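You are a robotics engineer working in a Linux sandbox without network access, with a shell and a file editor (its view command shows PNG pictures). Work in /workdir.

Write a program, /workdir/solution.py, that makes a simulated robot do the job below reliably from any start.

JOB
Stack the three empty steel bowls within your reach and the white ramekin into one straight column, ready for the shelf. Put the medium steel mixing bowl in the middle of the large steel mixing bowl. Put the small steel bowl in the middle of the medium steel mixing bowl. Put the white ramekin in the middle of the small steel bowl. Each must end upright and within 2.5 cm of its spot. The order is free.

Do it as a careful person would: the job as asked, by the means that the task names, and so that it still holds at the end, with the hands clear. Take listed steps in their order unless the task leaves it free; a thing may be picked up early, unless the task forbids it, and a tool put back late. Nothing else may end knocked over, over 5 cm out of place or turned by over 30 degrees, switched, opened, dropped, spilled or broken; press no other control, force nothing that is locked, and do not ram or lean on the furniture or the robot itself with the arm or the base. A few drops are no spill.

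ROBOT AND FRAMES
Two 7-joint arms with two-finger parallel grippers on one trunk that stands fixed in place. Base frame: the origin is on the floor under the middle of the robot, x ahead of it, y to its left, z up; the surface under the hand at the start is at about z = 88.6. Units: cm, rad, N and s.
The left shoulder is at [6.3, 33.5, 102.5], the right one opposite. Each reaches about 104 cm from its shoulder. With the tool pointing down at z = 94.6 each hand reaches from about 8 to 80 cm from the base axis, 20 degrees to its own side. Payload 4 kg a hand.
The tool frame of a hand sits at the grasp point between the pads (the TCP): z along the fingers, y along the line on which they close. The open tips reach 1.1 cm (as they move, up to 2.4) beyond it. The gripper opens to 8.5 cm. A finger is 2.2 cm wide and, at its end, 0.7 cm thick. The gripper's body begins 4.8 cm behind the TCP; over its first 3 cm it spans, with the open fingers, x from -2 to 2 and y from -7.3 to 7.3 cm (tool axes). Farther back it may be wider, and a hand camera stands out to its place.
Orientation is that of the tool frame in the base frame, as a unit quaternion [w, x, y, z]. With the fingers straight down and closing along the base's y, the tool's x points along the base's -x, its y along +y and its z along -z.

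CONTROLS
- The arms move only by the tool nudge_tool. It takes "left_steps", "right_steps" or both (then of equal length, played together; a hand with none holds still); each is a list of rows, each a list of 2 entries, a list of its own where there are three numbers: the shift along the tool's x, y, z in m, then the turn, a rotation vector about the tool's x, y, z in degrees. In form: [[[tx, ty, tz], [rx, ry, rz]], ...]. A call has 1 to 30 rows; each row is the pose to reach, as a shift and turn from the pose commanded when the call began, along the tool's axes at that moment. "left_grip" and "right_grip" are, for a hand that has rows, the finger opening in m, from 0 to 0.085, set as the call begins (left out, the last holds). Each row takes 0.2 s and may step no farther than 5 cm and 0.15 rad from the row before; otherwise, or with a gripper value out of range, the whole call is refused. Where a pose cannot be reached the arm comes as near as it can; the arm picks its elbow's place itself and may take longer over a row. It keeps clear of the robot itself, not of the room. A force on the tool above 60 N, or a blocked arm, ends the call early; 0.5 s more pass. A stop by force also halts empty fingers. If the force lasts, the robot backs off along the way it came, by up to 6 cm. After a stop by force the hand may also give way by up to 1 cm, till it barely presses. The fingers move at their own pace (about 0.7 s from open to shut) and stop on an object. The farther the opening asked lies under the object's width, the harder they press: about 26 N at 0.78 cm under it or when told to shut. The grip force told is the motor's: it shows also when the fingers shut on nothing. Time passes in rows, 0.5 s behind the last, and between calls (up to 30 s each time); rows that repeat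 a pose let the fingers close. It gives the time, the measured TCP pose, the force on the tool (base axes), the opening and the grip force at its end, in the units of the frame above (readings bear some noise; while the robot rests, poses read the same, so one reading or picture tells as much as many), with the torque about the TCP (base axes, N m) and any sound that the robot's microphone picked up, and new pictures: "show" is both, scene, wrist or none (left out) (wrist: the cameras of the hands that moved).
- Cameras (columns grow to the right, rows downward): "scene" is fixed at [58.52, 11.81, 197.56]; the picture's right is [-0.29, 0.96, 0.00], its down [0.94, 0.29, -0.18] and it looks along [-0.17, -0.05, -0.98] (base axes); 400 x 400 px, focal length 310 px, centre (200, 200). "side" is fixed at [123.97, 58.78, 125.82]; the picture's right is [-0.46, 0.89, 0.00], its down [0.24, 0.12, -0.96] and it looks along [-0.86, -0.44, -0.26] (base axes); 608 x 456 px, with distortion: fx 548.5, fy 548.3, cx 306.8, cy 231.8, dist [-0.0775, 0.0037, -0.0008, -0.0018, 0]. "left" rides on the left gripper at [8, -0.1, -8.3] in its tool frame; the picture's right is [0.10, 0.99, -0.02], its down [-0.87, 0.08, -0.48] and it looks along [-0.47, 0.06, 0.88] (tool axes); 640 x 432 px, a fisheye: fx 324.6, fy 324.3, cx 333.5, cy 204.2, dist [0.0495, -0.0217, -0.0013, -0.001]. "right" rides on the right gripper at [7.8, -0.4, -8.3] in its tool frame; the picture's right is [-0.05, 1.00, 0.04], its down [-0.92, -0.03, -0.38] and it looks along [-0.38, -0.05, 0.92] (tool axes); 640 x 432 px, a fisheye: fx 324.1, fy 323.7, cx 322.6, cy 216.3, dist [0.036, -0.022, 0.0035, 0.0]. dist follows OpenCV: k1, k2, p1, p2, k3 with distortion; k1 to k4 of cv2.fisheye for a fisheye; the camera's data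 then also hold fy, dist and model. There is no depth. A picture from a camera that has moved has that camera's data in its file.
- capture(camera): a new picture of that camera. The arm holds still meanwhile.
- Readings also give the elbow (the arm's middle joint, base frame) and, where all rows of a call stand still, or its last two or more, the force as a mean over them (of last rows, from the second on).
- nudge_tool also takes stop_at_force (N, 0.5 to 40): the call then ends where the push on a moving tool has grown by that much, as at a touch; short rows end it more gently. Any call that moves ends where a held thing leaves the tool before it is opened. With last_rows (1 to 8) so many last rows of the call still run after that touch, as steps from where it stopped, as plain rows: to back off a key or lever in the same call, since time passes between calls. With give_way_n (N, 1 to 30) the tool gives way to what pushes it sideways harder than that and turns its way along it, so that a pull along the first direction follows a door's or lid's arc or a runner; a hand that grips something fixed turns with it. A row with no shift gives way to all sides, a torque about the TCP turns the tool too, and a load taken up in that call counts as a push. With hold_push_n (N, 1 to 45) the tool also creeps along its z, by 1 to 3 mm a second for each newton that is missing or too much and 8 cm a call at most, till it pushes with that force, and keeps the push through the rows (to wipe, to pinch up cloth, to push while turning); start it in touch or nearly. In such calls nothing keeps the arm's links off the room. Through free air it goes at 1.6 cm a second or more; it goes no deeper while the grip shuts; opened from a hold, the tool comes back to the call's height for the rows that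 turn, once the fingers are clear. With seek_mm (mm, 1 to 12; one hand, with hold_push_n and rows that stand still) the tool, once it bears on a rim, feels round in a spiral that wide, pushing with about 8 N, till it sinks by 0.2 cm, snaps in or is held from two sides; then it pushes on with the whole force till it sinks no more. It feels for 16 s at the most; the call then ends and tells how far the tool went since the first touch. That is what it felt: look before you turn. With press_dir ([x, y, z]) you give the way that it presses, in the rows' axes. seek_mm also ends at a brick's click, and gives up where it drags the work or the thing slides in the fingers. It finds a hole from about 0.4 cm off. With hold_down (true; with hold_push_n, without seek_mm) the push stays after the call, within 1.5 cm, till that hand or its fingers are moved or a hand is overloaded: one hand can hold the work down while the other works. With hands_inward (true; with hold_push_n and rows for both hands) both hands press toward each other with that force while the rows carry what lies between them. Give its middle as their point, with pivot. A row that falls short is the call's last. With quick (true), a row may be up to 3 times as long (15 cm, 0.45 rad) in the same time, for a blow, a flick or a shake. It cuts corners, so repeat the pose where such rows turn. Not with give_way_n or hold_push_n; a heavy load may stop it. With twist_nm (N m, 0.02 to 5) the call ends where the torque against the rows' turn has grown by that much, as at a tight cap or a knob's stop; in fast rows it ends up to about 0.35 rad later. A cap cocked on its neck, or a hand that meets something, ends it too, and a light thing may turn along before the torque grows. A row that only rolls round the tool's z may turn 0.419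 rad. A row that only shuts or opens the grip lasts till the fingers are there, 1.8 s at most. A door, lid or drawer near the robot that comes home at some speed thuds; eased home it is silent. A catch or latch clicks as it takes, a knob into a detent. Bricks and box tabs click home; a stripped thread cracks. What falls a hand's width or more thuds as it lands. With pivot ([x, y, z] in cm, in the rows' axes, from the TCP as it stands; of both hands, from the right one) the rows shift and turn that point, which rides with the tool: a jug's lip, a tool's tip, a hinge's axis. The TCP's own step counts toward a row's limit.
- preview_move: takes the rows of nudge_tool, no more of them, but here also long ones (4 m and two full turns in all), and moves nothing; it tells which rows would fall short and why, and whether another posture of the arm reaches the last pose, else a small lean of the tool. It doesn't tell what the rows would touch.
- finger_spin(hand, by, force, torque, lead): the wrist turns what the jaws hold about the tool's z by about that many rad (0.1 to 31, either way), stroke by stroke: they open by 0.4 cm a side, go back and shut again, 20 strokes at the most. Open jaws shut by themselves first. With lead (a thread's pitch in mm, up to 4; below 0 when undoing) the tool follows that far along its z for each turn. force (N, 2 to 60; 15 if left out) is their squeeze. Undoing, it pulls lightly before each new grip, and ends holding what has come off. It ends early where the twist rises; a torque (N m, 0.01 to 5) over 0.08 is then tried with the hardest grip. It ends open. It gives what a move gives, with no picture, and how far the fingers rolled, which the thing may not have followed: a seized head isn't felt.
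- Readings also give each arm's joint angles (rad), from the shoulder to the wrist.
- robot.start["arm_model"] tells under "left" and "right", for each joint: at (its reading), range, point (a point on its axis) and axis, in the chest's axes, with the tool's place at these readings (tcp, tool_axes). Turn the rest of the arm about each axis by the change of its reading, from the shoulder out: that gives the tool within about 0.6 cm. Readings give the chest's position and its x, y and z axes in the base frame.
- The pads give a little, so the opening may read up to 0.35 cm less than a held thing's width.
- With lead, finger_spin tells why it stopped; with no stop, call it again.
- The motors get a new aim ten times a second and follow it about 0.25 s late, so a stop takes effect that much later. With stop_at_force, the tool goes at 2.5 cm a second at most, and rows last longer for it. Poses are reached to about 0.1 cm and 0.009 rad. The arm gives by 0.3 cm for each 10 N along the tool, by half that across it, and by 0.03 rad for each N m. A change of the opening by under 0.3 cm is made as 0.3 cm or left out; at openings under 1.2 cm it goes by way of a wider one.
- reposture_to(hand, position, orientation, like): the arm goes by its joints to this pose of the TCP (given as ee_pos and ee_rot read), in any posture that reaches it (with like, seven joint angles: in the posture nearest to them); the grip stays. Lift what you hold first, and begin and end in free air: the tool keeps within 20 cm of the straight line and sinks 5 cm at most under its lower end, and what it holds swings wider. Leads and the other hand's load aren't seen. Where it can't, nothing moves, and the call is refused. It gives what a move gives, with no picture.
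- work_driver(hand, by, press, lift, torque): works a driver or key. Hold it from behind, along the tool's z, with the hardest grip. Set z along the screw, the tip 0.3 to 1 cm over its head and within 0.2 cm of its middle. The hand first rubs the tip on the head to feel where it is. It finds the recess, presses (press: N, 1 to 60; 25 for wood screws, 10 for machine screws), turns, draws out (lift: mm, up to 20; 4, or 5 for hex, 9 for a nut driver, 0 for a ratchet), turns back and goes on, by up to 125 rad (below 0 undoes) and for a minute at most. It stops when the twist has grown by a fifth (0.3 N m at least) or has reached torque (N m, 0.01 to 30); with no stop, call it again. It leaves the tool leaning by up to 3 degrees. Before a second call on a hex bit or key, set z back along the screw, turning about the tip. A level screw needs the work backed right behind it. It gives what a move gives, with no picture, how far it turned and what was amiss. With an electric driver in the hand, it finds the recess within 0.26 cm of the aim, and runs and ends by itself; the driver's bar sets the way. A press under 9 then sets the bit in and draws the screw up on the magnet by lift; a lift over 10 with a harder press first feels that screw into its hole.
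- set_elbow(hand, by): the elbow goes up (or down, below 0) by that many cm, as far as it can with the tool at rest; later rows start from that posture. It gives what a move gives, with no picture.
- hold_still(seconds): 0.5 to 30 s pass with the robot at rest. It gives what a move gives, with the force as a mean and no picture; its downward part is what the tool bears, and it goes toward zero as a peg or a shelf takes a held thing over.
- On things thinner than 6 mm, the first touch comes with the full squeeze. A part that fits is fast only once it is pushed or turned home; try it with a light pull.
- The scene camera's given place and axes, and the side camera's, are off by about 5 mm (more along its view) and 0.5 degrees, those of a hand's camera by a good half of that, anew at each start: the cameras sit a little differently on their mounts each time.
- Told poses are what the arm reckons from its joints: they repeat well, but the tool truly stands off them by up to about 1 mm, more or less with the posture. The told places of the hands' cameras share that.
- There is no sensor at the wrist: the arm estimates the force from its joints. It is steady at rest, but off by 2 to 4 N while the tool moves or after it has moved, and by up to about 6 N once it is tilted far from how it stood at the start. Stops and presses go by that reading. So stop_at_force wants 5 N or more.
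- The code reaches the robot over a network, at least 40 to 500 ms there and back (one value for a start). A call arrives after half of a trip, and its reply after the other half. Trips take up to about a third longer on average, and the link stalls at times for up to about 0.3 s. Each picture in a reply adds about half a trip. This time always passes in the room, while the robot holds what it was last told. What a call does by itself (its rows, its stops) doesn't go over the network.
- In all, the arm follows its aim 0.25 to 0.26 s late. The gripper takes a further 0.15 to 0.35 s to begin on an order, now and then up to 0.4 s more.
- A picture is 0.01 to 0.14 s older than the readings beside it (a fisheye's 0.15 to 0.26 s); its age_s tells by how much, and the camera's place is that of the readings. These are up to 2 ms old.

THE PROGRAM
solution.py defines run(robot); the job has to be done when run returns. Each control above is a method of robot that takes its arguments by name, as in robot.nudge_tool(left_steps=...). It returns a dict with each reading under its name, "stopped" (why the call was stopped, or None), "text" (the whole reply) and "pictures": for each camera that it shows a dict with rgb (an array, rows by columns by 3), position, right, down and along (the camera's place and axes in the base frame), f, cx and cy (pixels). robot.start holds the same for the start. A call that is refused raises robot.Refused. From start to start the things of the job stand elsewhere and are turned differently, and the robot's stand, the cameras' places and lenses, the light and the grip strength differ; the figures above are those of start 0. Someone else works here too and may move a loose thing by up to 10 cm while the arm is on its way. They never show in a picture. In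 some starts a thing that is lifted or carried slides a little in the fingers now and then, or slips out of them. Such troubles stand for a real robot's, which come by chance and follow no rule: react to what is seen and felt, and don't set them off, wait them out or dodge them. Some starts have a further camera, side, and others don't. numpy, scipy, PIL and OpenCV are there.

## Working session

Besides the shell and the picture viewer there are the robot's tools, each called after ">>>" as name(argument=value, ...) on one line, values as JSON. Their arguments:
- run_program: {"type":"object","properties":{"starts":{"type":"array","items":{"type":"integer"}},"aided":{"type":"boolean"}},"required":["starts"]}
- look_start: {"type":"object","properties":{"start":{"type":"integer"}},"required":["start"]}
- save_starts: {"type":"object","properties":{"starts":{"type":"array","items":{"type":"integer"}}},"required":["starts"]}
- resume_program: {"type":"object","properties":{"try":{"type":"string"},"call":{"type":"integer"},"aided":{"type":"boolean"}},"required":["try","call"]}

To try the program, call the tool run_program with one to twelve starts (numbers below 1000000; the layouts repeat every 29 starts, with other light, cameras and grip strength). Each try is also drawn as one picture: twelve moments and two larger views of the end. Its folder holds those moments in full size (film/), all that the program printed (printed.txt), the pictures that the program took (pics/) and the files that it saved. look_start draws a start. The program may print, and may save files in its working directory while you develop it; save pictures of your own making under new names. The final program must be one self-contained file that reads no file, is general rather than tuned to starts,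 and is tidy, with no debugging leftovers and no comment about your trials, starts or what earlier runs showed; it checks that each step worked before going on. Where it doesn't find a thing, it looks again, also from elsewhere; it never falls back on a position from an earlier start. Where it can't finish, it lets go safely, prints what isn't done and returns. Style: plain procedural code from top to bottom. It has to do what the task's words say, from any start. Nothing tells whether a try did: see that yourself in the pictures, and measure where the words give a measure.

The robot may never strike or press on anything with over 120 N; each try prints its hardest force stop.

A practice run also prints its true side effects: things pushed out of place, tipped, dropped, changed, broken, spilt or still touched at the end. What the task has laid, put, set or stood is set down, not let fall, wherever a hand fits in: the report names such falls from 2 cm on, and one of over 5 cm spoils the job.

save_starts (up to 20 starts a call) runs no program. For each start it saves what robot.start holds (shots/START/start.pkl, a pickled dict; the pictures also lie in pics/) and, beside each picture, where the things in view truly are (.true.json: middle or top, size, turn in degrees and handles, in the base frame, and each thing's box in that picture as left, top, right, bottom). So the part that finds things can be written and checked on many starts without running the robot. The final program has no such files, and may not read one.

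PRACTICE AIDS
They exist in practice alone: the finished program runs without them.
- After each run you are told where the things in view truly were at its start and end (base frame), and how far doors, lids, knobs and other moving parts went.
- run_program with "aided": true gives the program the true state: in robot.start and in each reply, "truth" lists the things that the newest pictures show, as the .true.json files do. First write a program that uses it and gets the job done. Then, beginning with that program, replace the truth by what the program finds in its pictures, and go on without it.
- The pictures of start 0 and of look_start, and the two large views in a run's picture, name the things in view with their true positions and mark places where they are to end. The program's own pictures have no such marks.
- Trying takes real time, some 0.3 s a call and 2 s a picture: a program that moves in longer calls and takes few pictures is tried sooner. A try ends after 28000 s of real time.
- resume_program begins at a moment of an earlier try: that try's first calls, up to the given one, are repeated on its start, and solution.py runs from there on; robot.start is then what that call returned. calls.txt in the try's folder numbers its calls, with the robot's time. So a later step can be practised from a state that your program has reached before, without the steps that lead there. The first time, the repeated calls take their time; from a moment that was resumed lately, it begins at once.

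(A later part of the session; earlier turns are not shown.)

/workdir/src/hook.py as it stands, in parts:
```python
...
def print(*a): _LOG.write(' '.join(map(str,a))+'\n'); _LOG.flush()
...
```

```bash
cd /workdir && sed -e 's/ q \[[^]]*\]//' -e 's/nudge //' -e "s/{'stop_at_force': \([0-9]*\)}/S\1/" runs/007_start8/log.txt | cut -c1-215; grep -E "HOLD|PLAN" runs/007_start12/log.txt | cut -c1-215
```

```text
  #1 1.6 l n5  [39.98, 22.69, 123.98] F [0.6, 0.2, 0.3] w 8.53 0.1 
  #2 10.1 repos l n0  [35.98, 41.99, 124.0] F [-1.0, 0.7, 0.3] w 8.53 0.0 
  #3 16.8 r n30  [36.09, -37.27, 123.41] F [-0.4, 1.6, 0.0] w 8.53 0.1 
  #4 18.7 r n6  [36.0, -42.1, 124.01] F [-1.1, 2.5, -0.5] w 8.53 0.0 
LOOK0 #8 2.4s | l 0.66/0.00 t0(0) e-0.2-0.1+0.0 | m 0.65/0.00 t0(0) e-0.0+0.2+0.1 | s 0.62/0.23 t2(0) e-0.2-0.1+0.2 | r 0.70/0.12 t2(0) e+0.1-0.0+0.2
PLAN medium bowl (np.float64(0.0), 'right', -145, -1, 1.8) [ 52.3 -23.9  98.1]
  #9 28.9 r n28 {'right_grip': 0.05} [56.31, 1.83, 112.63] F [-0.6, 0.5, -0.9] w 5.0 0.1 
LOOK1 #13 2.5s | l 0.57/0.35 t0(0) e-0.1-0.1+0.1 | m 0.57/0.18 t0(0) e+0.1-0.0+0.2 | s 0.65/0.21 t2(0) e+0.1-0.1+0.1 | r 0.75/-0.04 t2(0) e+0.2-0.0+0.1
  #14 37.9 r n13 S10 [56.55, 1.53, 101.92] F [-0.2, 1.5, -0.3] w 5.04 0.1 
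LOOK2 #18 2.6s | l 0.52/0.00 t0(0) e-0.1-0.0+0.1 | m 0.64/0.00 t0(0) e+0.1-0.1+0.2 | s 0.66/0.34 t1(0) e+0.1-0.1+0.2 | r 0.54/0.26 t2(0) e+0.3+0.0+0.3
  #19 43.4 r n4  [56.82, 1.77, 100.95] F [0.2, 0.1, 0.4] w 5.0 0.0 
  #20 46.3 r n11 S8 [58.39, 2.84, 96.08] F [0.1, 0.3, -1.0] w 5.04 0.1 
  #21 48.8 r n1 {'right_grip': 0.0} [58.39, 2.86, 96.23] F [-0.3, 0.1, -3.8] w 1.37 25.8 
  #22 52.6 r n12  [58.25, 2.78, 110.7] F [0.4, 1.0, -3.1] w 1.37 26.1 
LOOK3 #26 2.7s | l 0.46/0.00 t1(0) e+0.2+0.2+0.4 | m* 0.52/0.00 t2(2) e+0.1-0.2+0.2 | s 0.64/0.19 t2(0) e+0.2-0.1+0.2 | r 0.42/0.29 t3(0) e+0.3+0.0+0.3 HOLD z-1.8 sag2 lean19
  #27 60.2 r n14  [41.39, -23.63, 113.3] F [0.7, 0.1, -3.5] w 1.37 26.1 
LOOK4 #31 2.5s | l 0.43/0.08 t0(0) e-0.0-0.0+0.2 | m* 0.51/0.00 t8(8) e+0.0-0.1+0.1 | s 0.64/0.14 t2(0) e+0.1-0.1+0.2 | r 0.72/0.14 t2(0) e+0.3-0.1+0.4 HOLD z-1.7 sag2 lean20
  #32 65.5 r n4 S9 [41.32, -23.86, 111.68] F [0.2, -0.3, -1.6] w 1.37 26.0 
  #33 70.5 r n13 S9 [41.35, -23.92, 101.48] F [1.5, 0.9, -2.3] w 1.37 25.7 
LOOK5 #37 2.5s | l 0.44/0.31 t0(0) e-0.0-0.0+0.3 | m* 0.55/0.00 t7(8) e+0.1-0.1+0.3 | s 0.61/0.19 t1(0) e-0.0-0.1+0.2 | r 0.73/0.22 t2(0) e+0.3-0.1+0.3 HOLD z-1.8 sag3 lean19
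  #38 75.5 r n3 S8 [41.3, -23.98, 100.18] F [0.7, 1.7, -1.5] w 1.37 25.0 
  #39 78.5 r n24 S5 [41.18, -23.97, 99.06] F [-0.4, 0.2, -0.4] w 1.33 25.5 ["stopped in row 11 (right hand): the force on the tool changed by as much as was asked; the commanded pose now lies on the row's line, as f
  #40 80.1 r n1 {'right_grip': 0.0233} [41.27, -23.98, 99.17] F [1.4, 0.5, 1.2] w 2.3 0.0 
  #41 82.8 r n10  [40.27, -24.17, 104.45] F [-0.4, -0.3, -1.9] w 2.38 0.0 
  #42 84.5 r n5  [40.2, -24.16, 113.1] F [1.2, 0.9, -1.9] w 2.38 0.0 
LOOK6 #46 2.6s | l 0.61/0.00 t0(0) e-0.0-0.1+0.2 | m 0.75/0.31 t0(0) e-0.0-0.1+0.2 | s 0.65/0.23 t1(0) e+0.1-0.1+0.2 | r 0.74/0.24 t3(0) e+0.3-0.1+0.2
PLAN small bowl (np.float64(0.0), 'right', -122, -1, 0.5) [ 52.5 -23.8  95.2]
  #47 90.0 l n4  [36.0, 48.78, 124.1] F [-0.1, 0.2, 1.1] w 8.53 0.0 
  #48 93.3 r n12 {'right_grip': 0.04} [34.27, 12.37, 113.0] F [0.6, -0.6, -0.8] w 3.96 0.0 
LOOK7 #52 2.5s | l 0.62/0.00 t0(0) e-0.0-0.0+0.2 | m 0.72/0.32 t1(0) e+0.0+0.0+0.4 | s 0.67/0.15 t1(0) e+0.2-0.0+0.3 | r 0.75/0.24 t1(0) e+0.1-0.0+0.2
  #53 103.7 r n17 S10 [34.44, 12.38, 98.86] F [0.1, 0.6, 0.3] w 3.96 0.0 
LOOK8 #57 2.5s | l 0.62/0.21 t0(0) e-0.1-0.0+0.2 | m 0.67/0.29 t1(0) e+0.0+0.0+0.3 | s 0.53/0.17 t3(0) e-0.1-0.2+0.2 | r 0.62/0.28 t3(0) e+0.3-0.1+0.3
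  #58 110.2 r n10  [33.65, 11.01, 104.19] F [1.0, -0.2, -2.7] w 3.96 0.1 
  #59 111.9 r n5  [33.66, 10.99, 113.07] F [1.0, 0.5, -0.7] w 3.96 0.0 
LOOK9 #63 2.5s | l 0.59/0.34 t0(0) e-0.1-0.0+0.2 | m 0.71/0.25 t1(0) e+0.0+0.0+0.4 | s 0.69/0.18 t2(0) e-0.0+0.0+0.4 | r 0.80/0.05 t2(0) e+0.2-0.1+0.2
PLAN small bowl (np.float64(0.0), 'right', -143, -1, 0.5) [ 52.6 -23.6  95.4]
  #64 117.3 l n4  [36.0, 42.01, 124.16] F [-0.7, 1.0, -0.7] w 8.53 0.0 
  #65 119.2 r n6 {'right_grip': 0.04} [34.04, 5.89, 113.08] F [0.4, 2.2, -1.8] w 3.96 0.0 
LOOK10 #69 2.5s | l 0.63/0.00 t0(0) e-0.1+0.0+0.2 | m 0.67/0.00 t1(0) e-0.0-0.0+0.3 | s 0.69/0.21 t2(0) e-0.1-0.2+0.2 | r 0.74/0.25 t2(0) e+0.1-0.2+0.2
  #70 129.5 r n17 S10 [34.12, 5.7, 99.04] F [0.7, 0.9, -0.6] w 3.96 0.0 
LOOK11 #74 2.4s | l 0.64/0.00 t0(0) e-0.1-0.1+0.2 | m 0.69/0.32 t1(0) e-0.0-0.0+0.3 | s 0.60/0.17 t1(0) e-0.1+0.1+0.3 | r 0.66/0.04 t2(0) e+0.1-0.0+0.3
  #75 134.7 r n4  [34.3, 5.96, 98.04] F [0.0, 0.8, 0.0] w 3.96 0.0 
  #76 137.0 r n8 S8 [35.24, 6.48, 94.22] F [0.9, 0.5, -0.9] w 3.96 0.1 
  #77 138.5 r n1 {'right_grip': 0.0} [35.22, 6.47, 94.32] F [-0.3, 1.4, 0.9] w 0.76 26.0 
  #78 141.4 r n11  [35.4, 6.48, 108.54] F [0.0, 0.9, -2.2] w 0.76 26.2 
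LOOK12 #82 2.5s | l 0.58/0.00 t0(0) e-0.1+0.0+0.3 | m 0.67/0.32 t1(0) e-0.1-0.0+0.3 | s* 0.55/0.00 t2(2) e-0.1+0.0+0.3 | r 0.81/0.31 t2(0) e+0.1-0.0+0.3 HOLD z-0.4 sag3 lean18
  #83 148.7 r n14  [46.8, -24.51, 109.5] F [0.9, 1.3, -1.1] w 0.76 26.0 
LOOK13 #87 2.4s | l 0.46/0.16 t0(0) e-0.1-0.0+0.1 | m 0.52/0.24 t0(0) e-0.0-0.1+0.2 | s* 0.49/0.00 t6(7) e-0.0-0.0+0.3 | r 0.71/0.23 t2(0) e+0.3-0.1+0.3 HOLD z-0.4 sag2 lean17
  #88 154.8 r n6 S9 [46.95, -24.52, 105.73] F [0.1, 1.2, -0.1] w 0.76 25.9 
  #89 158.7 r n10 S9 [46.97, -24.48, 98.37] F [0.4, 0.6, -0.5] w 0.76 25.5 
LOOK14 #93 2.5s | l 0.44/0.16 t0(0) e-0.1-0.0+0.2 | m 0.48/0.25 t1(0) e+0.0+0.0+0.3 | s* 0.61/0.00 t9(8) e+0.2-0.0+0.4 | r 0.72/0.25 t2(0) e+0.3-0.1+0.3 HOLD z-0.6 sag2 lean19
  #94 164.0 r n4 S8 [46.85, -24.42, 96.88] F [0.7, 0.3, -0.5] w 0.76 25.8 
  #95 167.0 r n24 S5 [46.87, -24.34, 95.83] F [0.3, 0.6, 0.4] w 0.76 26.3 ["stopped in row 11 (right hand): the force on the tool changed by as much as was asked; the commanded pose now lies on the row's line, as fa
  #96 168.3 r n1 {'right_grip': 0.0176} [46.84, -24.36, 95.74] F [0.6, 0.1, 0.2] w 1.76 0.6 
  #97 171.0 r n10  [45.67, -24.48, 101.15] F [0.2, 0.6, -2.3] w 1.76 0.1 
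  #98 172.7 r n5  [45.74, -24.54, 113.06] F [0.9, 0.5, -1.4] w 1.76 0.0 
LOOK15 #102 2.5s | l 0.54/0.00 t0(0) e-0.0-0.0+0.1 | m 0.75/0.27 t0(0) e+0.0-0.1+0.1 | s 0.73/0.18 t1(0) e+0.0-0.0+0.6 | r 0.73/0.26 t2(0) e+0.2-0.1+0.3
PLAN ramekin (np.float64(0.0), 'right', -153, -1, -0.2) [ 52.7 -23.5  95.9]
  #103 179.0 r n8 {'right_grip': 0.036000000000000004} [35.33, -5.17, 112.94] F [0.8, -1.2, -0.1] w 3.56 0.1 
LOOK16 #107 2.5s | l 0.56/0.39 t0(0) e-0.0-0.0+0.2 | m 0.65/0.33 t1(0) e+0.0-0.0+0.3 | s 0.58/0.18 t1(0) e-0.1-0.2+0.2 | r 0.77/0.20 t1(0) e+0.1-0.2+0.1
  #108 189.7 r n18 S10 [35.16, -5.11, 97.64] F [0.1, -0.5, 0.2] w 3.56 0.0 
LOOK17 #112 2.6s | l 0.52/0.34 t0(0) e-0.1-0.0+0.2 | m 0.69/0.31 t1(0) e-0.0-0.0+0.3 | s 0.49/0.22 t1(0) e+0.1+0.0+0.5 | r 0.67/0.24 t1(0) e+0.1-0.2+0.2
  #113 194.9 r n3  [35.17, -5.11, 96.65] F [0.8, -0.2, 0.3] w 3.56 0.1 
  #114 197.0 r n7 S8 [35.22, -5.1, 93.4] F [0.4, 1.6, 0.0] w 3.56 0.0 
  #115 198.5 r n1 {'right_grip': 0.0} [35.28, -5.1, 93.5] F [1.4, -0.5, 1.1] w 1.01 25.7 
  #116 201.6 r n12  [35.41, -5.03, 108.05] F [-0.3, 0.6, -3.1] w 0.97 26.0 
LOOK18 #120 2.5s | l 0.51/0.34 t0(0) e-0.1-0.0+0.1 | m 0.61/0.34 t1(0) e-0.0-0.0+0.2 | s 0.58/0.25 t1(0) e-0.0+0.1+0.4 | r* 0.54/0.00 t3(2) e+0.0-0.2+0.3 HOLD z0.0 sag2 lean5
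  #121 208.3 r n11  [48.9, -24.2, 107.91] F [-0.7, 0.5, -3.0] w 0.97 25.1 
LOOK19 #125 2.4s | l 0.49/0.00 t0(0) e-0.0-0.1+0.2 | m 0.59/0.30 t0(0) e-0.0-0.2+0.2 | s 0.57/0.24 t2(0) e-0.0-0.0+0.4 | r* 0.61/0.31 t2(1) e-0.0-0.2+0.2 HOLD z0.2 sag1 lean3
  #126 215.2 r n8 S9 [48.93, -24.14, 102.28] F [-0.1, 0.4, -1.3] w 0.97 25.4 
  #127 217.6 r n6 S9 [48.85, -24.18, 98.36] F [-0.2, 2.0, 0.2] w 0.97 26.2 
LOOK20 #131 2.6s | l 0.47/0.14 t0(0) e-0.1-0.1+0.1 | m 0.53/0.17 t0(0) e+0.0-0.1+0.2 | s 0.48/0.16 t0(0) e+0.1-0.2+0.4 | r* 0.64/0.36 t1(1) e-0.0-0.1+0.3 HOLD z0.1 sag1 lean4
  #132 222.8 r n3 S8 [48.97, -24.39, 96.88] F [0.5, 0.8, -0.6] w 0.97 25.9 
  #133 226.0 r n23 S5 [49.03, -24.44, 95.5] F [1.1, 0.0, -0.3] w 0.97 26.2 ["stopped in row 12 (right hand): the force on the tool changed by as much as was asked; the commanded pose now lies on the row's line, as f
  #134 227.3 r n1 {'right_grip': 0.0197} [49.06, -24.4, 95.52] F [1.5, -0.1, 0.5] w 1.91 0.0 
  #135 230.1 r n10  [48.69, -24.5, 100.98] F [0.8, 0.8, -2.2] w 1.91 0.2 
  #136 231.8 r n5  [48.74, -24.57, 113.0] F [0.5, 0.1, -1.6] w 1.91 0.0 
LOOK21 #140 2.5s | l 0.56/0.23 t0(0) e-0.0-0.1+0.1 | m 0.67/0.30 t1(0) e-0.0-0.2+0.2 | s 0.77/0.38 t2(0) e-0.1-0.0+0.5 | r 0.82/-0.23 t4(0) e-0.0-0.3+0.1
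  #141 241.4 r n25  [35.95, -41.91, 123.92] F [1.4, 1.3, -0.8] w 1.91 0.1 
LOOK22 #145 2.6s | l 0.63/0.23 t0(0) e-0.0-0.1+0.1 | m 0.75/0.00 t0(0) e-0.0-0.1+0.3 | s 0.63/0.38 t2(0) e-0.2-0.0+0.3 | r 0.75/0.18 t3(0) e-0.0-0.1+0.2
PLAN medium bowl (np.float64(0.2), 'right', -142, -1, 1.8) [ 45.4 -25.   97.4]
LOOK3 #26 2.7s | l 0.41/0.00 t0(0) e+0.4+0.5-0.1 | m* 0.43/0.00 t1(1) e+0.3+0.3-0.4 | s 0.46/0.20 t3(0) e+0.2+0.3-0.1 | r 0.59/0.20 t3(0) e+0.4+0.4-0.1 HOLD z-1.7 sag1 lean21
LOOK4 #31 2.5s | l 0.33/0.19 t0(0) e+0.5+0.6-0.0 | m* 0.54/0.27 t8(8) e+0.2+0.2-0.3 | s 0.62/0.21 t2(0) e+0.3+0.3-0.0 | r 0.71/0.34 t2(0) e+0.3+0.3-0.3 HOLD z-1.8 sag0 lean22
LOOK5 #37 2.6s | l 0.43/0.23 t1(0) e+0.3+0.3-0.1 | m* 0.58/0.00 t8(8) e+0.3+0.3-0.3 | s 0.57/0.24 t1(0) e+0.2+0.2+0.0 | r 0.71/0.36 t2(0) e+0.2+0.2-0.3 HOLD z-1.9 sag0 lean22
PLAN small bowl (np.float64(0.0), 'right', -134, -1, 0.5) [ 45.5 -25.4  94.1]
LOOK9 #65 2.6s | l 0.52/0.29 t0(0) e+0.2+0.3-0.1 | m 0.48/0.29 t1(0) e+0.2+0.3-0.1 | s* 0.56/0.00 t1(1) e-0.2+0.2-0.1 | r 0.65/0.28 t0(0) e+0.1+0.4-0.0 HOLD z-0.5 sag1 lean18
LOOK10 #70 2.4s | l 0.45/0.18 t0(0) e+0.2+0.3-0.2 | m 0.41/0.20 t1(0) e+0.2+0.1-0.2 | s* 0.54/0.00 t6(7) e+0.1+0.2-0.1 | r 0.72/0.26 t1(0) e-0.0+0.2-0.4 HOLD z-0.4 sag1 lean18
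LOOK11 #76 2.5s | l 0.46/0.18 t0(0) e+0.2+0.2-0.2 | m 0.50/0.25 t1(0) e+0.2+0.1-0.4 | s* 0.58/0.00 t7(7) e+0.2+0.2-0.1 | r 0.72/0.30 t2(0) e-0.0+0.2-0.4 HOLD z-0.4 sag1 lean18
PLAN ramekin (np.float64(0.0), 'right', -127, -1, -0.2) [ 45.7 -25.2  94.6]
LOOK15 #104 2.6s | l 0.48/0.22 t0(0) e+0.1+0.2-0.2 | m 0.53/0.21 t0(0) e+0.2+0.1-0.2 | s 0.39/0.16 t2(0) e+0.2+0.7+0.2 | r* 0.61/0.00 t1(1) e-0.0+0.1-0.0 HOLD z-0.0 sag2 lean4
LOOK16 #109 2.5s | l 0.46/0.11 t0(0) e+0.1+0.2-0.3 | m 0.48/0.26 t1(0) e+0.3+0.2+0.1 | s 0.49/0.00 t1(0) e+0.1+0.3+0.1 | r* 0.60/0.00 t0(0) e-0.0+0.1+0.0 HOLD z-0.0 sag2 lean4
LOOK17 #115 2.5s | l 0.50/0.19 t0(0) e+0.1+0.2-0.2 | m 0.47/0.20 t1(0) e+0.3+0.2-0.1 | s 0.43/0.16 t1(0) e+0.1+0.2+0.0 | r* 0.58/0.00 t0(0) e+0.1+0.1-0.0 HOLD z-0.1 sag2 lean4
```

>>> run_program(starts=[13,14,15,16,17,18,19,0,4,11], aided=true)

```text
start 13: the program ran to its end; ended at 221 s after 149 calls; force stops 0; side effects: none; picture: runs/008_start13/film.png
truly, at the start (base frame, cm): steel mixing bowl middle [74.5, 4.2, 93.0], turned 177.0 degrees; line bowl top [46.5, -28.7, 89.0], turned -88.0 degrees; small steel bowl middle [44.9, 19.0, 91.4], turned -68.0 degrees; bowl m top [74.5, 4.2, 89.0], turned 177.0 degrees; ramekin middle [48.1, -1.2, 90.7], turned 95.0 degrees; bowl s top [44.9, 19.0, 89.0], turned -68.0 degrees; large steel mixing bowl middle [46.5, -28.7, 94.4], turned -88.0 degrees; red tumbler middle [40.9, 40.8, 95.4], turned -168.0 degrees; garlic powder jar middle [73.9, -40.7, 98.3], turned -90.0 degrees
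truly, at the end (base frame, cm): steel mixing bowl middle [45.9, -28.5, 93.5], turned 152.0 degrees; line bowl top [45.9, -28.9, 89.0], turned -88.0 degrees; small steel bowl middle [45.7, -28.1, 92.3], turned -108.0 degrees; bowl m top [45.9, -28.4, 89.5], turned 152.0 degrees; ramekin middle [45.7, -27.9, 92.9], turned 56.0 degrees; bowl s top [45.7, -28.1, 89.9], turned -108.0 degrees; red tumbler middle [40.9, 40.8, 95.4], turned -168.0 degrees; white vinegar bottle middle [51.1, 59.8, 101.5], turned -132.0 degrees; large steel mixing bowl middle [45.9, -28.9, 94.4], turned -88.0 degrees

start 14: the program ran to its end; ended at 254 s after 145 calls; force stops 0; side effects: none; picture: runs/008_start14/film.png
truly, at the start (base frame, cm): steel mixing bowl middle [71.3, 9.5, 94.2], turned 12.0 degrees; line bowl top [56.7, -25.2, 90.1], turned -167.0 degrees; small steel bowl middle [44.0, 22.7, 92.5], turned 75.0 degrees; bowl m top [71.3, 9.5, 90.1], turned 12.0 degrees; ramekin middle [41.0, 0.7, 91.9], turned 117.0 degrees; bowl s top [44.0, 22.7, 90.1], turned 75.0 degrees; large steel mixing bowl middle [56.7, -25.2, 95.5], turned -167.0 degrees; red tumbler middle [37.8, 37.9, 96.5], turned 159.0 degrees
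truly, at the end (base frame, cm): steel mixing bowl middle [56.3, -25.2, 94.6], turned -11.0 degrees; line bowl top [56.4, -25.4, 90.1], turned -168.0 degrees; small steel bowl middle [56.0, -24.9, 93.3], turned 32.0 degrees; bowl m top [56.3, -25.1, 90.6], turned -11.0 degrees; ramekin middle [56.0, -25.2, 94.0], turned 90.0 degrees; bowl s top [56.0, -24.9, 91.0], turned 32.0 degrees; red tumbler middle [37.8, 37.9, 96.5], turned 159.0 degrees; white vinegar bottle middle [32.1, 67.4, 101.8], turned -171.0 degrees; large steel mixing bowl middle [56.4, -25.4, 95.5], turned -168.0 degrees

start 15: the program ran to its end; ended at 237 s after 130 calls; force stops 0; side effects: none; picture: runs/008_start15/film.png
truly, at the start (base frame, cm): steel mixing bowl middle [65.1, 13.9, 94.3], turned -180.0 degrees; line bowl top [42.5, -27.5, 90.2], turned 101.0 degrees; small steel bowl middle [43.8, 24.6, 92.6], turned 6.0 degrees; bowl m top [65.1, 13.9, 90.2], turned -180.0 degrees; ramekin middle [34.3, 10.8, 92.0], turned 92.0 degrees; bowl s top [43.8, 24.6, 90.2], turned 6.0 degrees; red tumbler middle [46.6, 43.6, 96.6], turned -146.0 degrees; large steel mixing bowl middle [42.5, -27.5, 95.6], turned 101.0 degrees; white vinegar bottle middle [40.9, 63.1, 102.3], turned 136.0 degrees
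truly, at the end (base frame, cm): steel mixing bowl middle [42.4, -27.5, 94.7], turned 149.0 degrees; line bowl top [42.3, -27.4, 90.2], turned 101.0 degrees; small steel bowl middle [42.7, -27.4, 93.4], turned -13.0 degrees; bowl m top [42.4, -27.5, 90.6], turned 149.0 degrees; ramekin middle [42.8, -27.5, 94.1], turned 39.0 degrees; bowl s top [42.7, -27.4, 91.0], turned -13.0 degrees; red tumbler middle [46.6, 43.6, 96.6], turned -146.0 degrees; white vinegar bottle middle [40.9, 63.1, 102.3], turned 136.0 degrees; large steel mixing bowl middle [42.3, -27.4, 95.6], turned 101.0 degrees; garlic powder jar middle [69.7, -35.5, 98.9], turned -118.0 degrees

start 16: the program ran to its end; ended at 236 s after 150 calls; force stops 0; side effects: none; picture: runs/008_start16/film.png
truly, at the start (base frame, cm): steel mixing bowl middle [67.1, 16.8, 92.4], turned 102.0 degrees; line bowl top [54.4, -13.3, 88.4], turned 165.0 degrees; small steel bowl middle [38.9, 35.8, 90.8], turned 87.0 degrees; bowl m top [67.1, 16.8, 88.4], turned 102.0 degrees; ramekin middle [45.9, 17.6, 90.1], turned 74.0 degrees; bowl s top [38.9, 35.8, 88.4], turned 87.0 degrees; large steel mixing bowl middle [54.4, -13.3, 93.8], turned 165.0 degrees; red tumbler middle [40.0, 50.9, 94.8], turned -179.0 degrees
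truly, at the end (base frame, cm): steel mixing bowl middle [53.7, -13.2, 92.8], turned 80.0 degrees; line bowl top [53.8, -13.2, 88.4], turned 164.0 degrees; small steel bowl middle [54.0, -13.1, 91.6], turned 44.0 degrees; bowl m top [53.7, -13.2, 88.8], turned 80.0 degrees; ramekin middle [54.0, -13.1, 92.2], turned 52.0 degrees; bowl s top [54.0, -13.1, 89.2], turned 44.0 degrees; red tumbler middle [40.0, 50.9, 94.8], turned -179.0 degrees; white vinegar bottle middle [39.6, 65.9, 101.1], turned 147.0 degrees

start 17: the program ran to its end; ended at 265 s after 149 calls; force stops 0; side effects: none; picture: runs/008_start17/film.png
truly, at the start (base frame, cm): steel mixing bowl middle [59.5, 25.2, 92.4], turned -158.0 degrees; line bowl top [47.9, -17.1, 88.4], turned -172.0 degrees; small steel bowl middle [33.7, 29.9, 90.8], turned 14.0 degrees; bowl m top [59.5, 25.2, 88.4], turned -158.0 degrees; ramekin middle [31.3, 14.5, 90.1], turned 111.0 degrees; bowl s top [33.7, 29.9, 88.4], turned 14.0 degrees; large steel mixing bowl middle [47.9, -17.1, 93.8], turned -172.0 degrees; red tumbler middle [36.3, 51.6, 94.8], turned 161.0 degrees; white vinegar bottle middle [35.1, 67.7, 99.8], turned -177.0 degrees
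truly, at the end (base frame, cm): steel mixing bowl middle [47.8, -17.0, 92.8], turned 155.0 degrees; line bowl top [48.0, -17.1, 88.4], turned -172.0 degrees; small steel bowl middle [47.8, -17.6, 91.6], turned -5.0 degrees; bowl m top [47.8, -17.0, 88.8], turned 155.0 degrees; ramekin middle [47.8, -17.6, 92.2], turned 66.0 degrees; bowl s top [47.8, -17.6, 89.2], turned -5.0 degrees; red tumbler middle [36.3, 51.6, 94.8], turned 161.0 degrees; white vinegar bottle middle [35.1, 67.7, 99.8], turned -177.0 degrees; large steel mixing bowl middle [48.0, -17.1, 93.8], turned -172.0 degrees

start 18: the program ran to its end; ended at 239 s after 147 calls; force stops 0; side effects: none; picture: runs/008_start18/film.png
truly, at the start (base frame, cm): steel mixing bowl middle [67.7, 20.6, 93.7], turned 167.0 degrees; line bowl top [56.2, -12.4, 89.7], turned -106.0 degrees; small steel bowl middle [39.6, 32.2, 92.0], turned -66.0 degrees; bowl m top [67.7, 20.6, 89.7], turned 167.0 degrees; ramekin middle [45.7, 16.0, 91.4], turned -113.0 degrees; bowl s top [39.6, 32.2, 89.7], turned -66.0 degrees; large steel mixing bowl middle [56.2, -12.4, 95.1], turned -106.0 degrees; red tumbler middle [46.9, 50.7, 96.0], turned -122.0 degrees; white vinegar bottle middle [47.1, 69.0, 101.3], turned -178.0 degrees
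truly, at the end (base frame, cm): steel mixing bowl middle [56.0, -12.2, 94.1], turned -150.0 degrees; line bowl top [56.2, -12.4, 89.7], turned -106.0 degrees; small steel bowl middle [55.7, -12.2, 92.9], turned -89.0 degrees; bowl m top [56.0, -12.2, 90.1], turned -150.0 degrees; ramekin middle [55.7, -12.2, 93.5], turned -127.0 degrees; bowl s top [55.7, -12.2, 90.5], turned -89.0 degrees; red tumbler middle [46.9, 50.7, 96.0], turned -122.0 degrees; white vinegar bottle middle [47.1, 69.0, 101.3], turned -178.0 degrees

start 19: the program ran to its end; ended at 193 s after 128 calls; force stops 0; side effects: none; picture: runs/008_start19/film.png
truly, at the start (base frame, cm): steel mixing bowl middle [65.4, 1.8, 93.9], turned 12.0 degrees; line bowl top [41.6, -31.2, 89.8], turned 90.0 degrees; small steel bowl middle [39.5, 10.9, 92.2], turned 172.0 degrees; bowl m top [65.4, 1.8, 89.8], turned 12.0 degrees; ramekin middle [40.9, -6.8, 91.5], turned -163.0 degrees; bowl s top [39.5, 10.9, 89.8], turned 172.0 degrees; large steel mixing bowl middle [41.6, -31.2, 95.2], turned 90.0 degrees; red tumbler middle [36.2, 39.5, 96.2], turned -134.0 degrees; garlic powder jar middle [73.4, -35.2, 98.5], turned -77.0 degrees
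truly, at the end (base frame, cm): steel mixing bowl middle [41.4, -31.2, 94.3], turned -16.0 degrees; line bowl top [41.5, -31.2, 89.8], turned 90.0 degrees; small steel bowl middle [41.6, -31.1, 93.0], turned 117.0 degrees; bowl m top [41.3, -31.2, 90.2], turned -16.0 degrees; ramekin middle [41.7, -31.2, 93.7], turned -155.0 degrees; bowl s top [41.6, -31.1, 90.6], turned 117.0 degrees; red tumbler middle [36.2, 39.5, 96.2], turned -134.0 degrees; white vinegar bottle middle [37.2, 61.3, 102.6], turned -138.0 degrees; large steel mixing bowl middle [41.5, -31.2, 95.2], turned 90.0 degrees

start 0: the program ran to its end; ended at 259 s after 158 calls; force stops 0; side effects: none; picture: runs/008_start0/film.png
truly, at the start (base frame, cm): steel mixing bowl middle [68.6, 23.5, 93.0], turned -99.0 degrees; line bowl top [47.1, -16.9, 89.0], turned -166.0 degrees; small steel bowl middle [36.5, 38.6, 91.4], turned 73.0 degrees; bowl m top [68.6, 23.5, 89.0], turned -99.0 degrees; ramekin middle [40.7, 13.1, 90.7], turned -27.0 degrees; bowl s top [36.5, 38.6, 89.0], turned 73.0 degrees; red tumbler middle [38.5, 53.6, 95.4], turned 166.0 degrees; large steel mixing bowl middle [47.1, -16.9, 94.4], turned -166.0 degrees; white vinegar bottle middle [30.7, 69.4, 101.1], turned -142.0 degrees
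truly, at the end (base frame, cm): steel mixing bowl middle [47.4, -16.8, 93.5], turned -143.0 degrees; line bowl top [47.3, -17.0, 89.0], turned -166.0 degrees; small steel bowl middle [47.6, -17.0, 92.2], turned -72.0 degrees; bowl m top [47.4, -16.7, 89.5], turned -143.0 degrees; ramekin middle [47.6, -16.9, 92.9], turned -69.0 degrees; bowl s top [47.6, -16.9, 89.8], turned -72.0 degrees; red tumbler middle [38.5, 53.6, 95.4], turned 166.0 degrees; white vinegar bottle middle [30.7, 69.4, 101.1], turned -142.0 degrees; large steel mixing bowl middle [47.3, -17.0, 94.4], turned -166.0 degrees

start 4: the program ran to its end; ended at 258 s after 146 calls; force stops 0; side effects: none; picture: runs/008_start4/film.png
truly, at the start (base frame, cm): steel mixing bowl middle [58.4, 5.9, 93.2], turned -7.0 degrees; line bowl top [48.9, -25.2, 89.1], turned 8.0 degrees; small steel bowl middle [34.5, 20.3, 91.5], turned 168.0 degrees; bowl m top [58.4, 5.9, 89.1], turned -7.0 degrees; ramekin middle [32.2, 0.2, 90.8], turned -143.0 degrees; bowl s top [34.5, 20.3, 89.1], turned 168.0 degrees; large steel mixing bowl middle [48.9, -25.2, 94.5], turned 8.0 degrees; red tumbler middle [40.7, 43.4, 95.5], turned -163.0 degrees
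truly, at the end (base frame, cm): steel mixing bowl middle [48.9, -25.5, 93.6], turned -12.0 degrees; line bowl top [49.0, -25.2, 89.1], turned 8.0 degrees; small steel bowl middle [49.2, -25.7, 92.3], turned 120.0 degrees; bowl m top [48.9, -25.5, 89.6], turned -12.0 degrees; ramekin middle [49.3, -25.6, 93.0], turned 160.0 degrees; bowl s top [49.2, -25.7, 90.0], turned 120.0 degrees; red tumbler middle [40.7, 43.4, 95.5], turned -163.0 degrees; white vinegar bottle middle [35.0, 58.3, 100.9], turned 145.0 degrees; large steel mixing bowl middle [49.0, -25.2, 94.5], turned 8.0 degrees; garlic powder jar middle [68.5, -40.5, 99.3], turned -109.0 degrees

start 11: the program ran to its end; ended at 194 s after 129 calls; force stops 0; side effects: none; picture: runs/008_start11/film.png
truly, at the start (base frame, cm): steel mixing bowl middle [66.1, 9.3, 94.0], turned 172.0 degrees; line bowl top [46.8, -24.7, 90.0], turned -176.0 degrees; small steel bowl middle [41.9, 17.2, 92.4], turned 118.0 degrees; bowl m top [66.1, 9.3, 90.0], turned 172.0 degrees; ramekin middle [38.2, 2.3, 91.7], turned -11.0 degrees; bowl s top [41.9, 17.2, 90.0], turned 118.0 degrees; large steel mixing bowl middle [46.8, -24.7, 95.4], turned -176.0 degrees; red tumbler middle [45.3, 38.9, 96.3], turned 154.0 degrees
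truly, at the end (base frame, cm): steel mixing bowl middle [46.8, -24.4, 94.4], turned 142.0 degrees; line bowl top [47.0, -24.6, 90.0], turned -176.0 degrees; small steel bowl middle [46.6, -24.8, 93.2], turned 80.0 degrees; bowl m top [46.8, -24.4, 90.4], turned 142.0 degrees; ramekin middle [46.5, -24.9, 93.8], turned -47.0 degrees; bowl s top [46.6, -24.8, 90.8], turned 80.0 degrees; red tumbler middle [45.3, 38.9, 96.3], turned 154.0 degrees; white vinegar bottle middle [35.3, 61.0, 101.4], turned -168.0 degrees; large steel mixing bowl middle [47.0, -24.6, 95.4], turned -176.0 degrees
```

```bash
cd /workdir && cat > brief.py <<'E'
import sys,re,rep,numpy as np,dev,core
for d in sys.argv[1:]:
    o=d.split('/')[-1]+':'; ex=[]
    for l in open(d+'/log.txt'):
        if l.startswith('PLAN'):
            m=re.search(r"\((?:np.float64\()?([\d.]+)\)?, '(\w)\w+', (-?\d+), (-?\d), (-?[\d.]+)",l); o+=f" [{l[5]} {m[2]} c{m[1]} d{m[5]}]" if m else f' [{l[5]} NONE]'
        elif l.startswith('LOOK'):
            m=re.search(r'HOLD z(\S+) sag(\d+)',l)
            if m: o+=f' {m[1]}/{m[2]}'
            for p in l.strip().split('|')[1:]:
                if 'UNSEEN' in p or 'BAD' in p: ex.append(l.split()[0]+p)
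        elif l.startswith('  #'):
            if "['" in l or '["' in l:
                if "'stop_at_force': 5" in l and 'changed by' in l: o+=' T'
                else: ex.append(re.sub(r' q \[[^]]*\]','',l.strip())[:200])
        else: ex.append(l.strip())
    print(o)
    for e in ex: print('     ',e)
E
python3 brief.py runs/008_*
```

```text
008_start0: [m l c0.0 d1.8] -1.6/2 -1.0/2 -0.9/2 T [s l c0.7 d0.5] -0.4/1 [s l c0.1 d0.5] -0.6/1 -0.5/2 -0.4/1 T [r r c0.0 d-0.2] 0.5/0 0.2/2 0.2/1 T
      #66 112.1 nudge l n30  [34.67, 25.41, 108.61] F [-0.5, -0.3, 0.8] w 0.0 20.9 ['heard: thud', 'stopped in row 6 (left hand): the held thing left the tool; the commanded pose is now the measured one']
      LOOK18 s UNSEEN 0.24/0.15 t2(0) e-0.0+0.5+0.9 
008_start11: [m r c0.0 d1.8] -1.2/3 -1.1/3 -1.1/4 T [s r c0.0 d0.5] -0.4/6 -0.4/7 -0.8/8 T [r r c0.0 d-0.2] 0.3/1 0.3/2 0.5/2 T
008_start13: [m r c0.1 d1.8] -1.5/0 -1.8/1 -1.8/1 T T T [s r c0.0 d0.5] [s r c0.0 d0.5] -0.1/3 -0.2/2 -0.3/5 T [r r c0.0 d-0.2] -0.1/1 -0.0/2 -0.1/2 T
      LOOK4 l 0.36/0.00 t0(0) e+0.2-0.5-0.9 BAD 
008_start14: [m r c0.0 d1.8] [m r c0.0 d1.8] -1.8/1 -1.6/2 -1.9/2 T [s r c0.0 d0.5] -0.8/2 -0.8/1 -0.8/2 T [r r c0.0 d-0.2] 0.1/1 -0.1/2 0.2/2 T
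008_start15: [m r c0.4 d1.8] -1.7/2 -1.9/1 -1.9/2 T [s r c0.2 d0.5] -0.9/2 -0.6/1 -0.7/1 T [r r c0.0 d-0.2] -0.1/1 -0.2/1 0.0/1 T
      LOOK7 m 0.38/0.00 t1(0) e-0.1+0.4+1.3 BAD 
      LOOK8 m 0.39/0.22 t1(0) e+0.0+0.4+1.3 BAD 
      LOOK9 m 0.39/0.16 t1(0) e-0.0+0.4+1.3 BAD 
      LOOK13 s UNSEEN 0.24/0.20 t1(0) e-0.2+0.2+0.6 
      LOOK14 s UNSEEN 0.28/0.21 t1(0) e-0.2+0.2+0.6 
      LOOK15 m 0.42/0.22 t1(0) e-0.0+0.5+0.9 BAD 
      LOOK15 s UNSEEN 0.24/0.22 t1(0) e-0.2+0.2+0.6 
008_start16: [m l c0.0 d1.8] [m l c0.0 d1.8] -1.9/0 -2.2/3 -2.0/3 T T T [s r c0.5 d0.5] -0.3/1 -0.2/1 -0.2/2 T [r r c0.5 d-0.2] 0.3/2 0.1/2 0.0/3 T
      LOOK5 s UNSEEN 0.24/0.24 t1(0) e+0.4+0.1-0.5 
      LOOK6 m* UNSEEN 0.29/0.25 t1(2) e-0.4-1.6-0.7 
      LOOK8 s UNSEEN 0.25/0.18 t1(0) e+0.5+0.2-0.4 
      LOOK8 r UNSEEN 0.17/0.14 t2(0) e+0.1-0.1-0.5 HOLD z-2.0 sag3 lean22
008_start17: [m r c0.0 d1.8] [m l c0.0 d1.8] -1.8/0 -1.8/1 -1.8/1 T [s r c0.1 d0.5] -0.5/3 -0.7/5 -0.8/4 T [r r c0.0 d-0.2] 0.5/2 0.4/1 0.2/2 T
      LOOK13 m 0.39/0.19 t2(0) e+0.0+0.3+1.0 BAD 
      LOOK17 s 0.41/0.37 t2(0) e-0.2+0.3+1.9 BAD 
      LOOK21 s 0.64/0.14 t4(0) e-0.3+0.2+1.3 BAD 
008_start18: [m l c0.1 d1.8] [m l c1.0 d1.8] -1.9/1 -2.0/1 -1.4/1 T [s r c0.4 d0.5] -0.5/6 -0.4/5 -0.5/9 T [r r c0.7 d-0.2] 0.1/1 0.1/1 0.2/1 T
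      LOOK19 s 0.35/0.22 t7(0) e-0.5+0.6+0.9 BAD 
008_start19: [m r c0.9 d1.8] -1.6/3 -1.7/3 -1.8/3 T [s r c0.1 d0.5] -0.5/2 -0.7/2 -0.8/1 T [r r c0.2 d-0.2] 0.2/2 0.1/3 0.2/3 T
008_start4: [m r c0.0 d1.8] -1.4/2 -1.2/4 -1.3/4 T [s r c0.0 d0.5] [s r c0.0 d0.5] -0.5/5 -0.7/6 -0.9/7 T [r r c0.0 d-0.2] 0.2/1 0.4/2 0.3/3 T
```

```bash
cd /workdir && cat > lg <<'E'
sed -e 's/ q \[[^]]*\]//' -e 's/nudge //' -e "s/{'stop_at_force': \([0-9]*\)}/S\1/" -e 's/(.* hand): the force on the tool changed.*//' $1/log.txt | sed -n "$2" | cut -c1-215
E
sh lg runs/008_start0 '/#60 /,/#80 /p'; echo; sh lg runs/008_start13 '/LOOK5/,/LOOK6/p'; echo; sh lg runs/008_start16 '/LOOK5/,/LOOK9/p'; echo;  grep LOOK runs/008_start17/log.txt | cut -c1-190 | tail -15; ls runs/008_start0; grep -n -i "left the" runs/008_start0/calls.txt | head
```

```text
  #60 104.5 l n1 {'left_grip': 0.0} [34.62, 32.63, 93.92] F [-1.8, -0.1, 0.5] w 0.84 26.2 
  #61 107.3 l n11  [34.69, 32.62, 108.23] F [-0.7, -2.2, -1.7] w 0.84 25.9 
LOOK9 #65 2.6s | l 0.67/0.00 t0(0) e+0.0+0.1+0.0 | m 0.52/0.21 t1(0) e+0.0+0.2+0.1 | s* 0.55/0.00 t1(1) e+0.2-0.1+0.1 | r 0.58/0.28 t0(0) e+0.4+0.4+0.4 HOLD z-0.4 sag1 lean18
  #66 112.1 l n30  [34.67, 25.41, 108.61] F [-0.5, -0.3, 0.8] w 0.0 20.9 ['heard: thud', 'stopped in row 6 (left hand): the held thing left the tool; the commanded pose is now the measured one']
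  #67 114.7 l n10  [34.13, 24.14, 113.99] F [-0.2, -2.3, 0.3] w 0.0 20.6 
  #68 118.9 l n18  [36.06, 42.01, 123.74] F [0.4, 0.0, 2.7] w 0.0 21.2 
  #69 120.3 r n4  [35.95, -41.93, 123.73] F [-0.3, -1.2, 0.1] w 8.51 0.1 
LOOK10 #73 10.0s | l 0.61/0.15 t0(0) e+0.0+0.2+0.0 | m 0.54/0.29 t1(0) e+0.0+0.2+0.1 | s 0.70/0.65 t1(0) e-0.1+0.1-0.0 | r 0.71/0.34 t3(0) e+0.2+0.4+0.4
PLAN small bowl (np.float64(0.1), 'left', -180, -1, 0.5) [ 47.4 -16.4  95. ]
  #74 132.3 r n4  [36.09, -46.5, 123.69] F [-0.7, 0.5, 0.6] w 8.51 0.2 
  #75 135.2 l n11 {'left_grip': 0.04} [41.99, 33.09, 112.73] F [-1.1, -0.6, 1.4] w 4.0 0.0 
LOOK11 #79 2.6s | l 0.62/0.00 t0(0) e-0.1+0.1-0.0 | m 0.54/0.27 t1(0) e-0.0+0.2+0.0 | s 0.68/0.22 t1(0) e-0.2+0.2-0.0 | r 0.61/0.36 t1(0) e+0.1+0.5+0.3
  #80 144.8 l n17 S10 [41.72, 33.14, 98.37] F [-1.5, 1.4, 2.6] w 4.0 0.1 

LOOK5 #37 2.5s | l 0.38/0.20 t0(0) e+0.2-0.3-0.6 | m* 0.51/0.00 t8(8) e+0.3-0.2-0.4 | s 0.61/0.17 t3(0) e+0.4+0.0-0.0 | r 0.68/0.20 t3(0) e+0.5-0.2-0.4 HOLD z-1.8 sag1 lean23
  #38 68.6 r n3 S8 [35.58, -30.07, 99.09] F [-0.9, -0.9, -1.9] w 1.35 33.6 
  #39 70.2 r n24 S5 [35.59, -30.17, 98.74] F [-0.4, -1.0, -0.9] w 1.35 33.9 ["stopped in row 5 
  #40 71.5 r n22 S5 [35.58, -30.12, 98.69] F [-0.6, -1.0, -1.3] w 1.35 34.1 ["stopped in row 3 
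  #41 72.8 r n22 S5 [35.55, -30.16, 98.67] F [-2.1, -1.6, -0.5] w 1.35 33.5 ["stopped in row 3 
  #42 74.3 r n1 {'right_grip': 0.0235} [35.66, -30.15, 98.71] F [1.9, -0.4, 1.8] w 2.37 0.1 
  #43 76.9 r n10  [34.23, -30.3, 104.0] F [0.1, 0.0, -1.6] w 2.4 0.0 
  #44 78.5 r n5  [34.27, -30.26, 112.0] F [-0.7, -0.8, -1.5] w 2.4 0.0 
LOOK6 #48 2.6s | l 0.56/0.29 t1(0) e+0.2-0.4-0.6 | m 0.56/0.32 t2(1) e+0.3-0.3-0.2 | s 0.57/0.23 t2(0) e+0.4-0.1+0.0 | r 0.65/0.18 t3(0) e+0.4-0.3-0.4

LOOK5 #34 2.9s | l 0.41/0.08 t1(0) e+0.1-0.1-0.5 | m 0.55/0.00 t0(0) e+0.3-0.1-0.7 | s UNSEEN 0.24/0.24 t1(0) e+0.4+0.1-0.5 | r 0.57/0.38 t1(0) e+0.3-0.0-0.5
  #35 60.7 l n4  [62.01, 20.0, 99.27] F [-0.9, -2.2, -0.3] w 5.06 0.0 
  #36 63.5 l n11 S8 [63.94, 19.56, 94.55] F [0.1, -2.1, 2.0] w 5.06 0.0 
  #37 64.9 l n1 {'left_grip': 0.0} [63.92, 19.52, 94.65] F [-0.9, -2.5, 2.8] w 1.44 33.4 
  #38 67.9 l n12  [64.06, 19.63, 109.42] F [-0.6, -2.0, -4.0] w 1.34 33.4 
LOOK6 #42 2.5s | l 0.44/0.24 t1(0) e+0.1-0.1-0.6 | m* UNSEEN 0.29/0.25 t1(2) e-0.4-1.6-0.7 | s 0.41/0.17 t3(0) e+0.2-0.3-0.1 | r 0.63/0.40 t2(0) e+0.5-0.1-0.5 HOLD z-1.9 sag0 lean22
  #43 74.3 l n14  [46.72, -6.03, 111.64] F [0.6, 1.4, -3.1] w 1.34 34.0 
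LOOK7 #47 2.7s | l 0.29/0.15 t0(0) e+0.1-0.1-0.5 | m* 0.41/0.00 t9(9) e+0.1+0.1-0.5 | s 0.37/0.17 t1(0) e+0.5+0.2-0.4 | r 0.53/0.21 t2(0) e+0.1-0.1-0.5 HOLD z-2.2 sag3 lean23
  #48 79.5 l n5 S9 [45.28, -7.18, 109.76] F [-1.0, -1.6, -1.1] w 1.34 33.8 
  #49 84.3 l n13 S9 [45.23, -7.28, 99.57] F [0.1, -2.3, -0.4] w 1.34 33.7 
LOOK8 #53 2.7s | l 0.41/0.15 t1(0) e+0.0-0.1-0.7 | m* 0.49/0.00 t8(8) e+0.1+0.0-0.6 | s UNSEEN 0.25/0.18 t1(0) e+0.5+0.2-0.4 | r UNSEEN 0.17/0.14 t2(0) e+0.1-0.1-0.5 HOLD z-2.0 sag3 lean22
  #54 88.8 l n3 S8 [45.2, -7.3, 98.3] F [-0.9, -1.3, -1.3] w 1.34 33.8 
  #55 90.3 l n24 S5 [45.27, -7.24, 98.12] F [-0.3, -1.9, 0.6] w 1.34 33.7 ["stopped in row 5 
  #56 91.7 l n23 S5 [45.2, -7.22, 98.13] F [-0.5, -2.2, 0.3] w 1.34 33.8 ["stopped in row 4 
  #57 93.0 l n23 S5 [45.15, -7.2, 98.11] F [-0.5, -2.3, -0.1] w 1.34 33.9 ["stopped in row 4 
  #58 94.2 l n1 {'left_grip': 0.023399999999999997} [45.23, -7.22, 98.22] F [0.8, -2.4, 1.6] w 2.27 0.0 
  #59 96.8 l n10  [44.02, -6.48, 103.42] F [0.9, -1.2, 0.3] w 2.27 0.0 
  #60 98.3 l n4  [44.0, -6.42, 111.26] F [-0.4, -1.2, -1.2] w 2.27 0.0 
LOOK9 #64 2.7s | l 0.45/0.18 t1(0) e+0.2+0.0-0.7 | m 0.69/0.19 t0(0) e+0.0-0.0-0.4 | s 0.40/0.12 t2(0) e+0.4+0.0-0.4 | r 0.47/0.16 t6(0) e+0.2-0.1-0.7

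LOOK8 #55 2.8s | l 0.50/0.19 t0(0) e+0.0+0.2-0.1 | m* 0.49/0.00 t8(8) e+0.0+0.1-0.1 | s 0.69/0.28 t1(0) e+0.1-0.0-0.1 | r 0.51/0.26 t3(0) e-0.0+0.0+0.1 HOLD z-1.8 sag1 lean21
LOOK9 #64 2.9s | l 0.65/0.24 t0(0) e-0.0+0.1-0.1 | m 0.68/0.26 t0(0) e+0.0+0.1-0.0 | s 0.71/0.21 t1(0) e+0.1+0.1-0.0 | r 0.64/0.19 t3(0) e+0.0+0.0+0.1
LOOK10 #70 2.7s | l 0.45/0.36 t0 @48.0,-16.9,93.8 | m 0.43/0.22 t2(0) e-0.3-0.5+0.2 | s 0.68/0.23 t1(0) e+0.0+0.1-0.1 | r 0.64/0.20 t4(0) e-0.1-0.1-0.0
LOOK11 #75 2.9s | l 0.44/0.27 t0 @48.0,-16.9,93.8 | m 0.45/0.33 t3(0) e-0.3-0.4+0.2 | s 0.56/0.29 t1(0) e+0.1-0.2-0.1 | r 0.52/0.19 t4(0) e-0.0+0.0+0.0
LOOK12 #83 2.7s | l 0.46/0.00 t0 @48.0,-16.9,93.7 | m 0.45/0.26 t3(0) e-0.3-0.5+0.2 | s* 0.53/0.00 t2(3) e+0.2+0.1-0.0 | r 0.58/0.19 t3(0) e-0.1-0.0+0.0 HOLD z-0.5 sag3 lean19
LOOK13 #88 2.6s | l 0.33/0.13 t1(0) e-0.0+0.1-0.1 | m 0.39/0.19 t2(0) e+0.0+0.3+1.0 BAD | s* 0.58/0.00 t8(8) e-0.0+0.1+0.0 | r 0.58/0.29 t3(0) e+0.1-0.1+0.1 HOLD z-0.7 sag5 lean20
LOOK14 #94 2.5s | l 0.38/0.20 t0(0) e+0.1+0.1-0.1 | m 0.39/0.21 t2(0) e-0.1-0.5+0.0 | s* 0.53/0.00 t6(7) e-0.2+0.2+0.0 | r 0.60/0.21 t3(0) e+0.1-0.2+0.1 HOLD z-0.8 sag4 lean19
LOOK15 #103 2.8s | l 0.47/0.25 t0(0) e-0.0+0.0+0.0 | m 0.60/0.26 t3(0) e-0.1-0.3+0.2 | s 0.63/0.15 t2(0) e-0.2+0.1+0.5 | r 0.56/0.15 t3(0) e+0.1-0.2+0.1
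LOOK16 #109 2.7s | l 0.53/0.19 t0(0) e+0.0+0.1-0.1 | m 0.51/0.25 t3(0) e+0.2+0.3+0.5 | s 0.33/0.21 t3(0) e-0.1-0.2-0.4 | r 0.61/0.18 t3(0) e-0.1-0.1+0.1
LOOK17 #114 2.6s | l 0.48/0.19 t0(0) e-0.1-0.4-0.2 | m 0.53/0.24 t3(0) e+0.1+0.4+0.5 | s 0.41/0.37 t2(0) e-0.2+0.3+1.9 BAD | r 0.58/0.22 t3(0) e-0.1-0.1+0.1
LOOK18 #122 2.6s | l 0.53/0.00 t0(0) e-0.0+0.2-0.0 | m 0.51/0.23 t3(0) e+0.1+0.3+0.5 | s 0.35/0.23 t3(0) e-0.2-0.0-0.1 | r* 0.45/0.00 t3(4) e+0.1-0.2-0.1 HOLD z0.5 sag2 lean3
LOOK19 #127 2.5s | l 0.49/0.10 t0(0) e-0.0-0.0-0.0 | m 0.49/0.21 t2(0) e+0.1+0.2+0.5 | s 0.39/0.20 t2(0) e-0.1+0.1+0.5 | r* 0.54/0.00 t3(2) e-0.1+0.0+0.1 HOLD z0.4 sag1 lean4
LOOK20 #133 2.6s | l 0.42/0.10 t1(0) e-0.1+0.0+0.0 | m 0.37/0.19 t2(0) e-0.0+0.1+0.3 | s 0.37/0.23 t3(0) e-0.1-0.1+0.5 | r* 0.49/0.00 t2(1) e+0.0-0.2+0.1 HOLD z0.2 sag2 lean4
LOOK21 #142 2.5s | l 0.54/0.00 t0(0) e-0.0-0.0-0.0 | m 0.62/0.21 t3(0) e-0.0-0.1+0.3 | s 0.64/0.14 t4(0) e-0.3+0.2+1.3 BAD | r 0.65/0.05 t2(1) e-0.0-0.1-0.0
LOOK22 #149 2.6s | l 0.61/0.31 t0(0) e-0.0-0.1-0.2 | m 0.62/0.30 t3(0) e-0.1-0.1+0.1 | s 0.55/0.25 t1(0) e-0.1+0.1-0.3 | r 0.66/0.12 t1(1) e+0.0-0.0-0.1
calls.txt
film
film.png
log.txt
looks.pkl
pics
printed.txt
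solution.py
```

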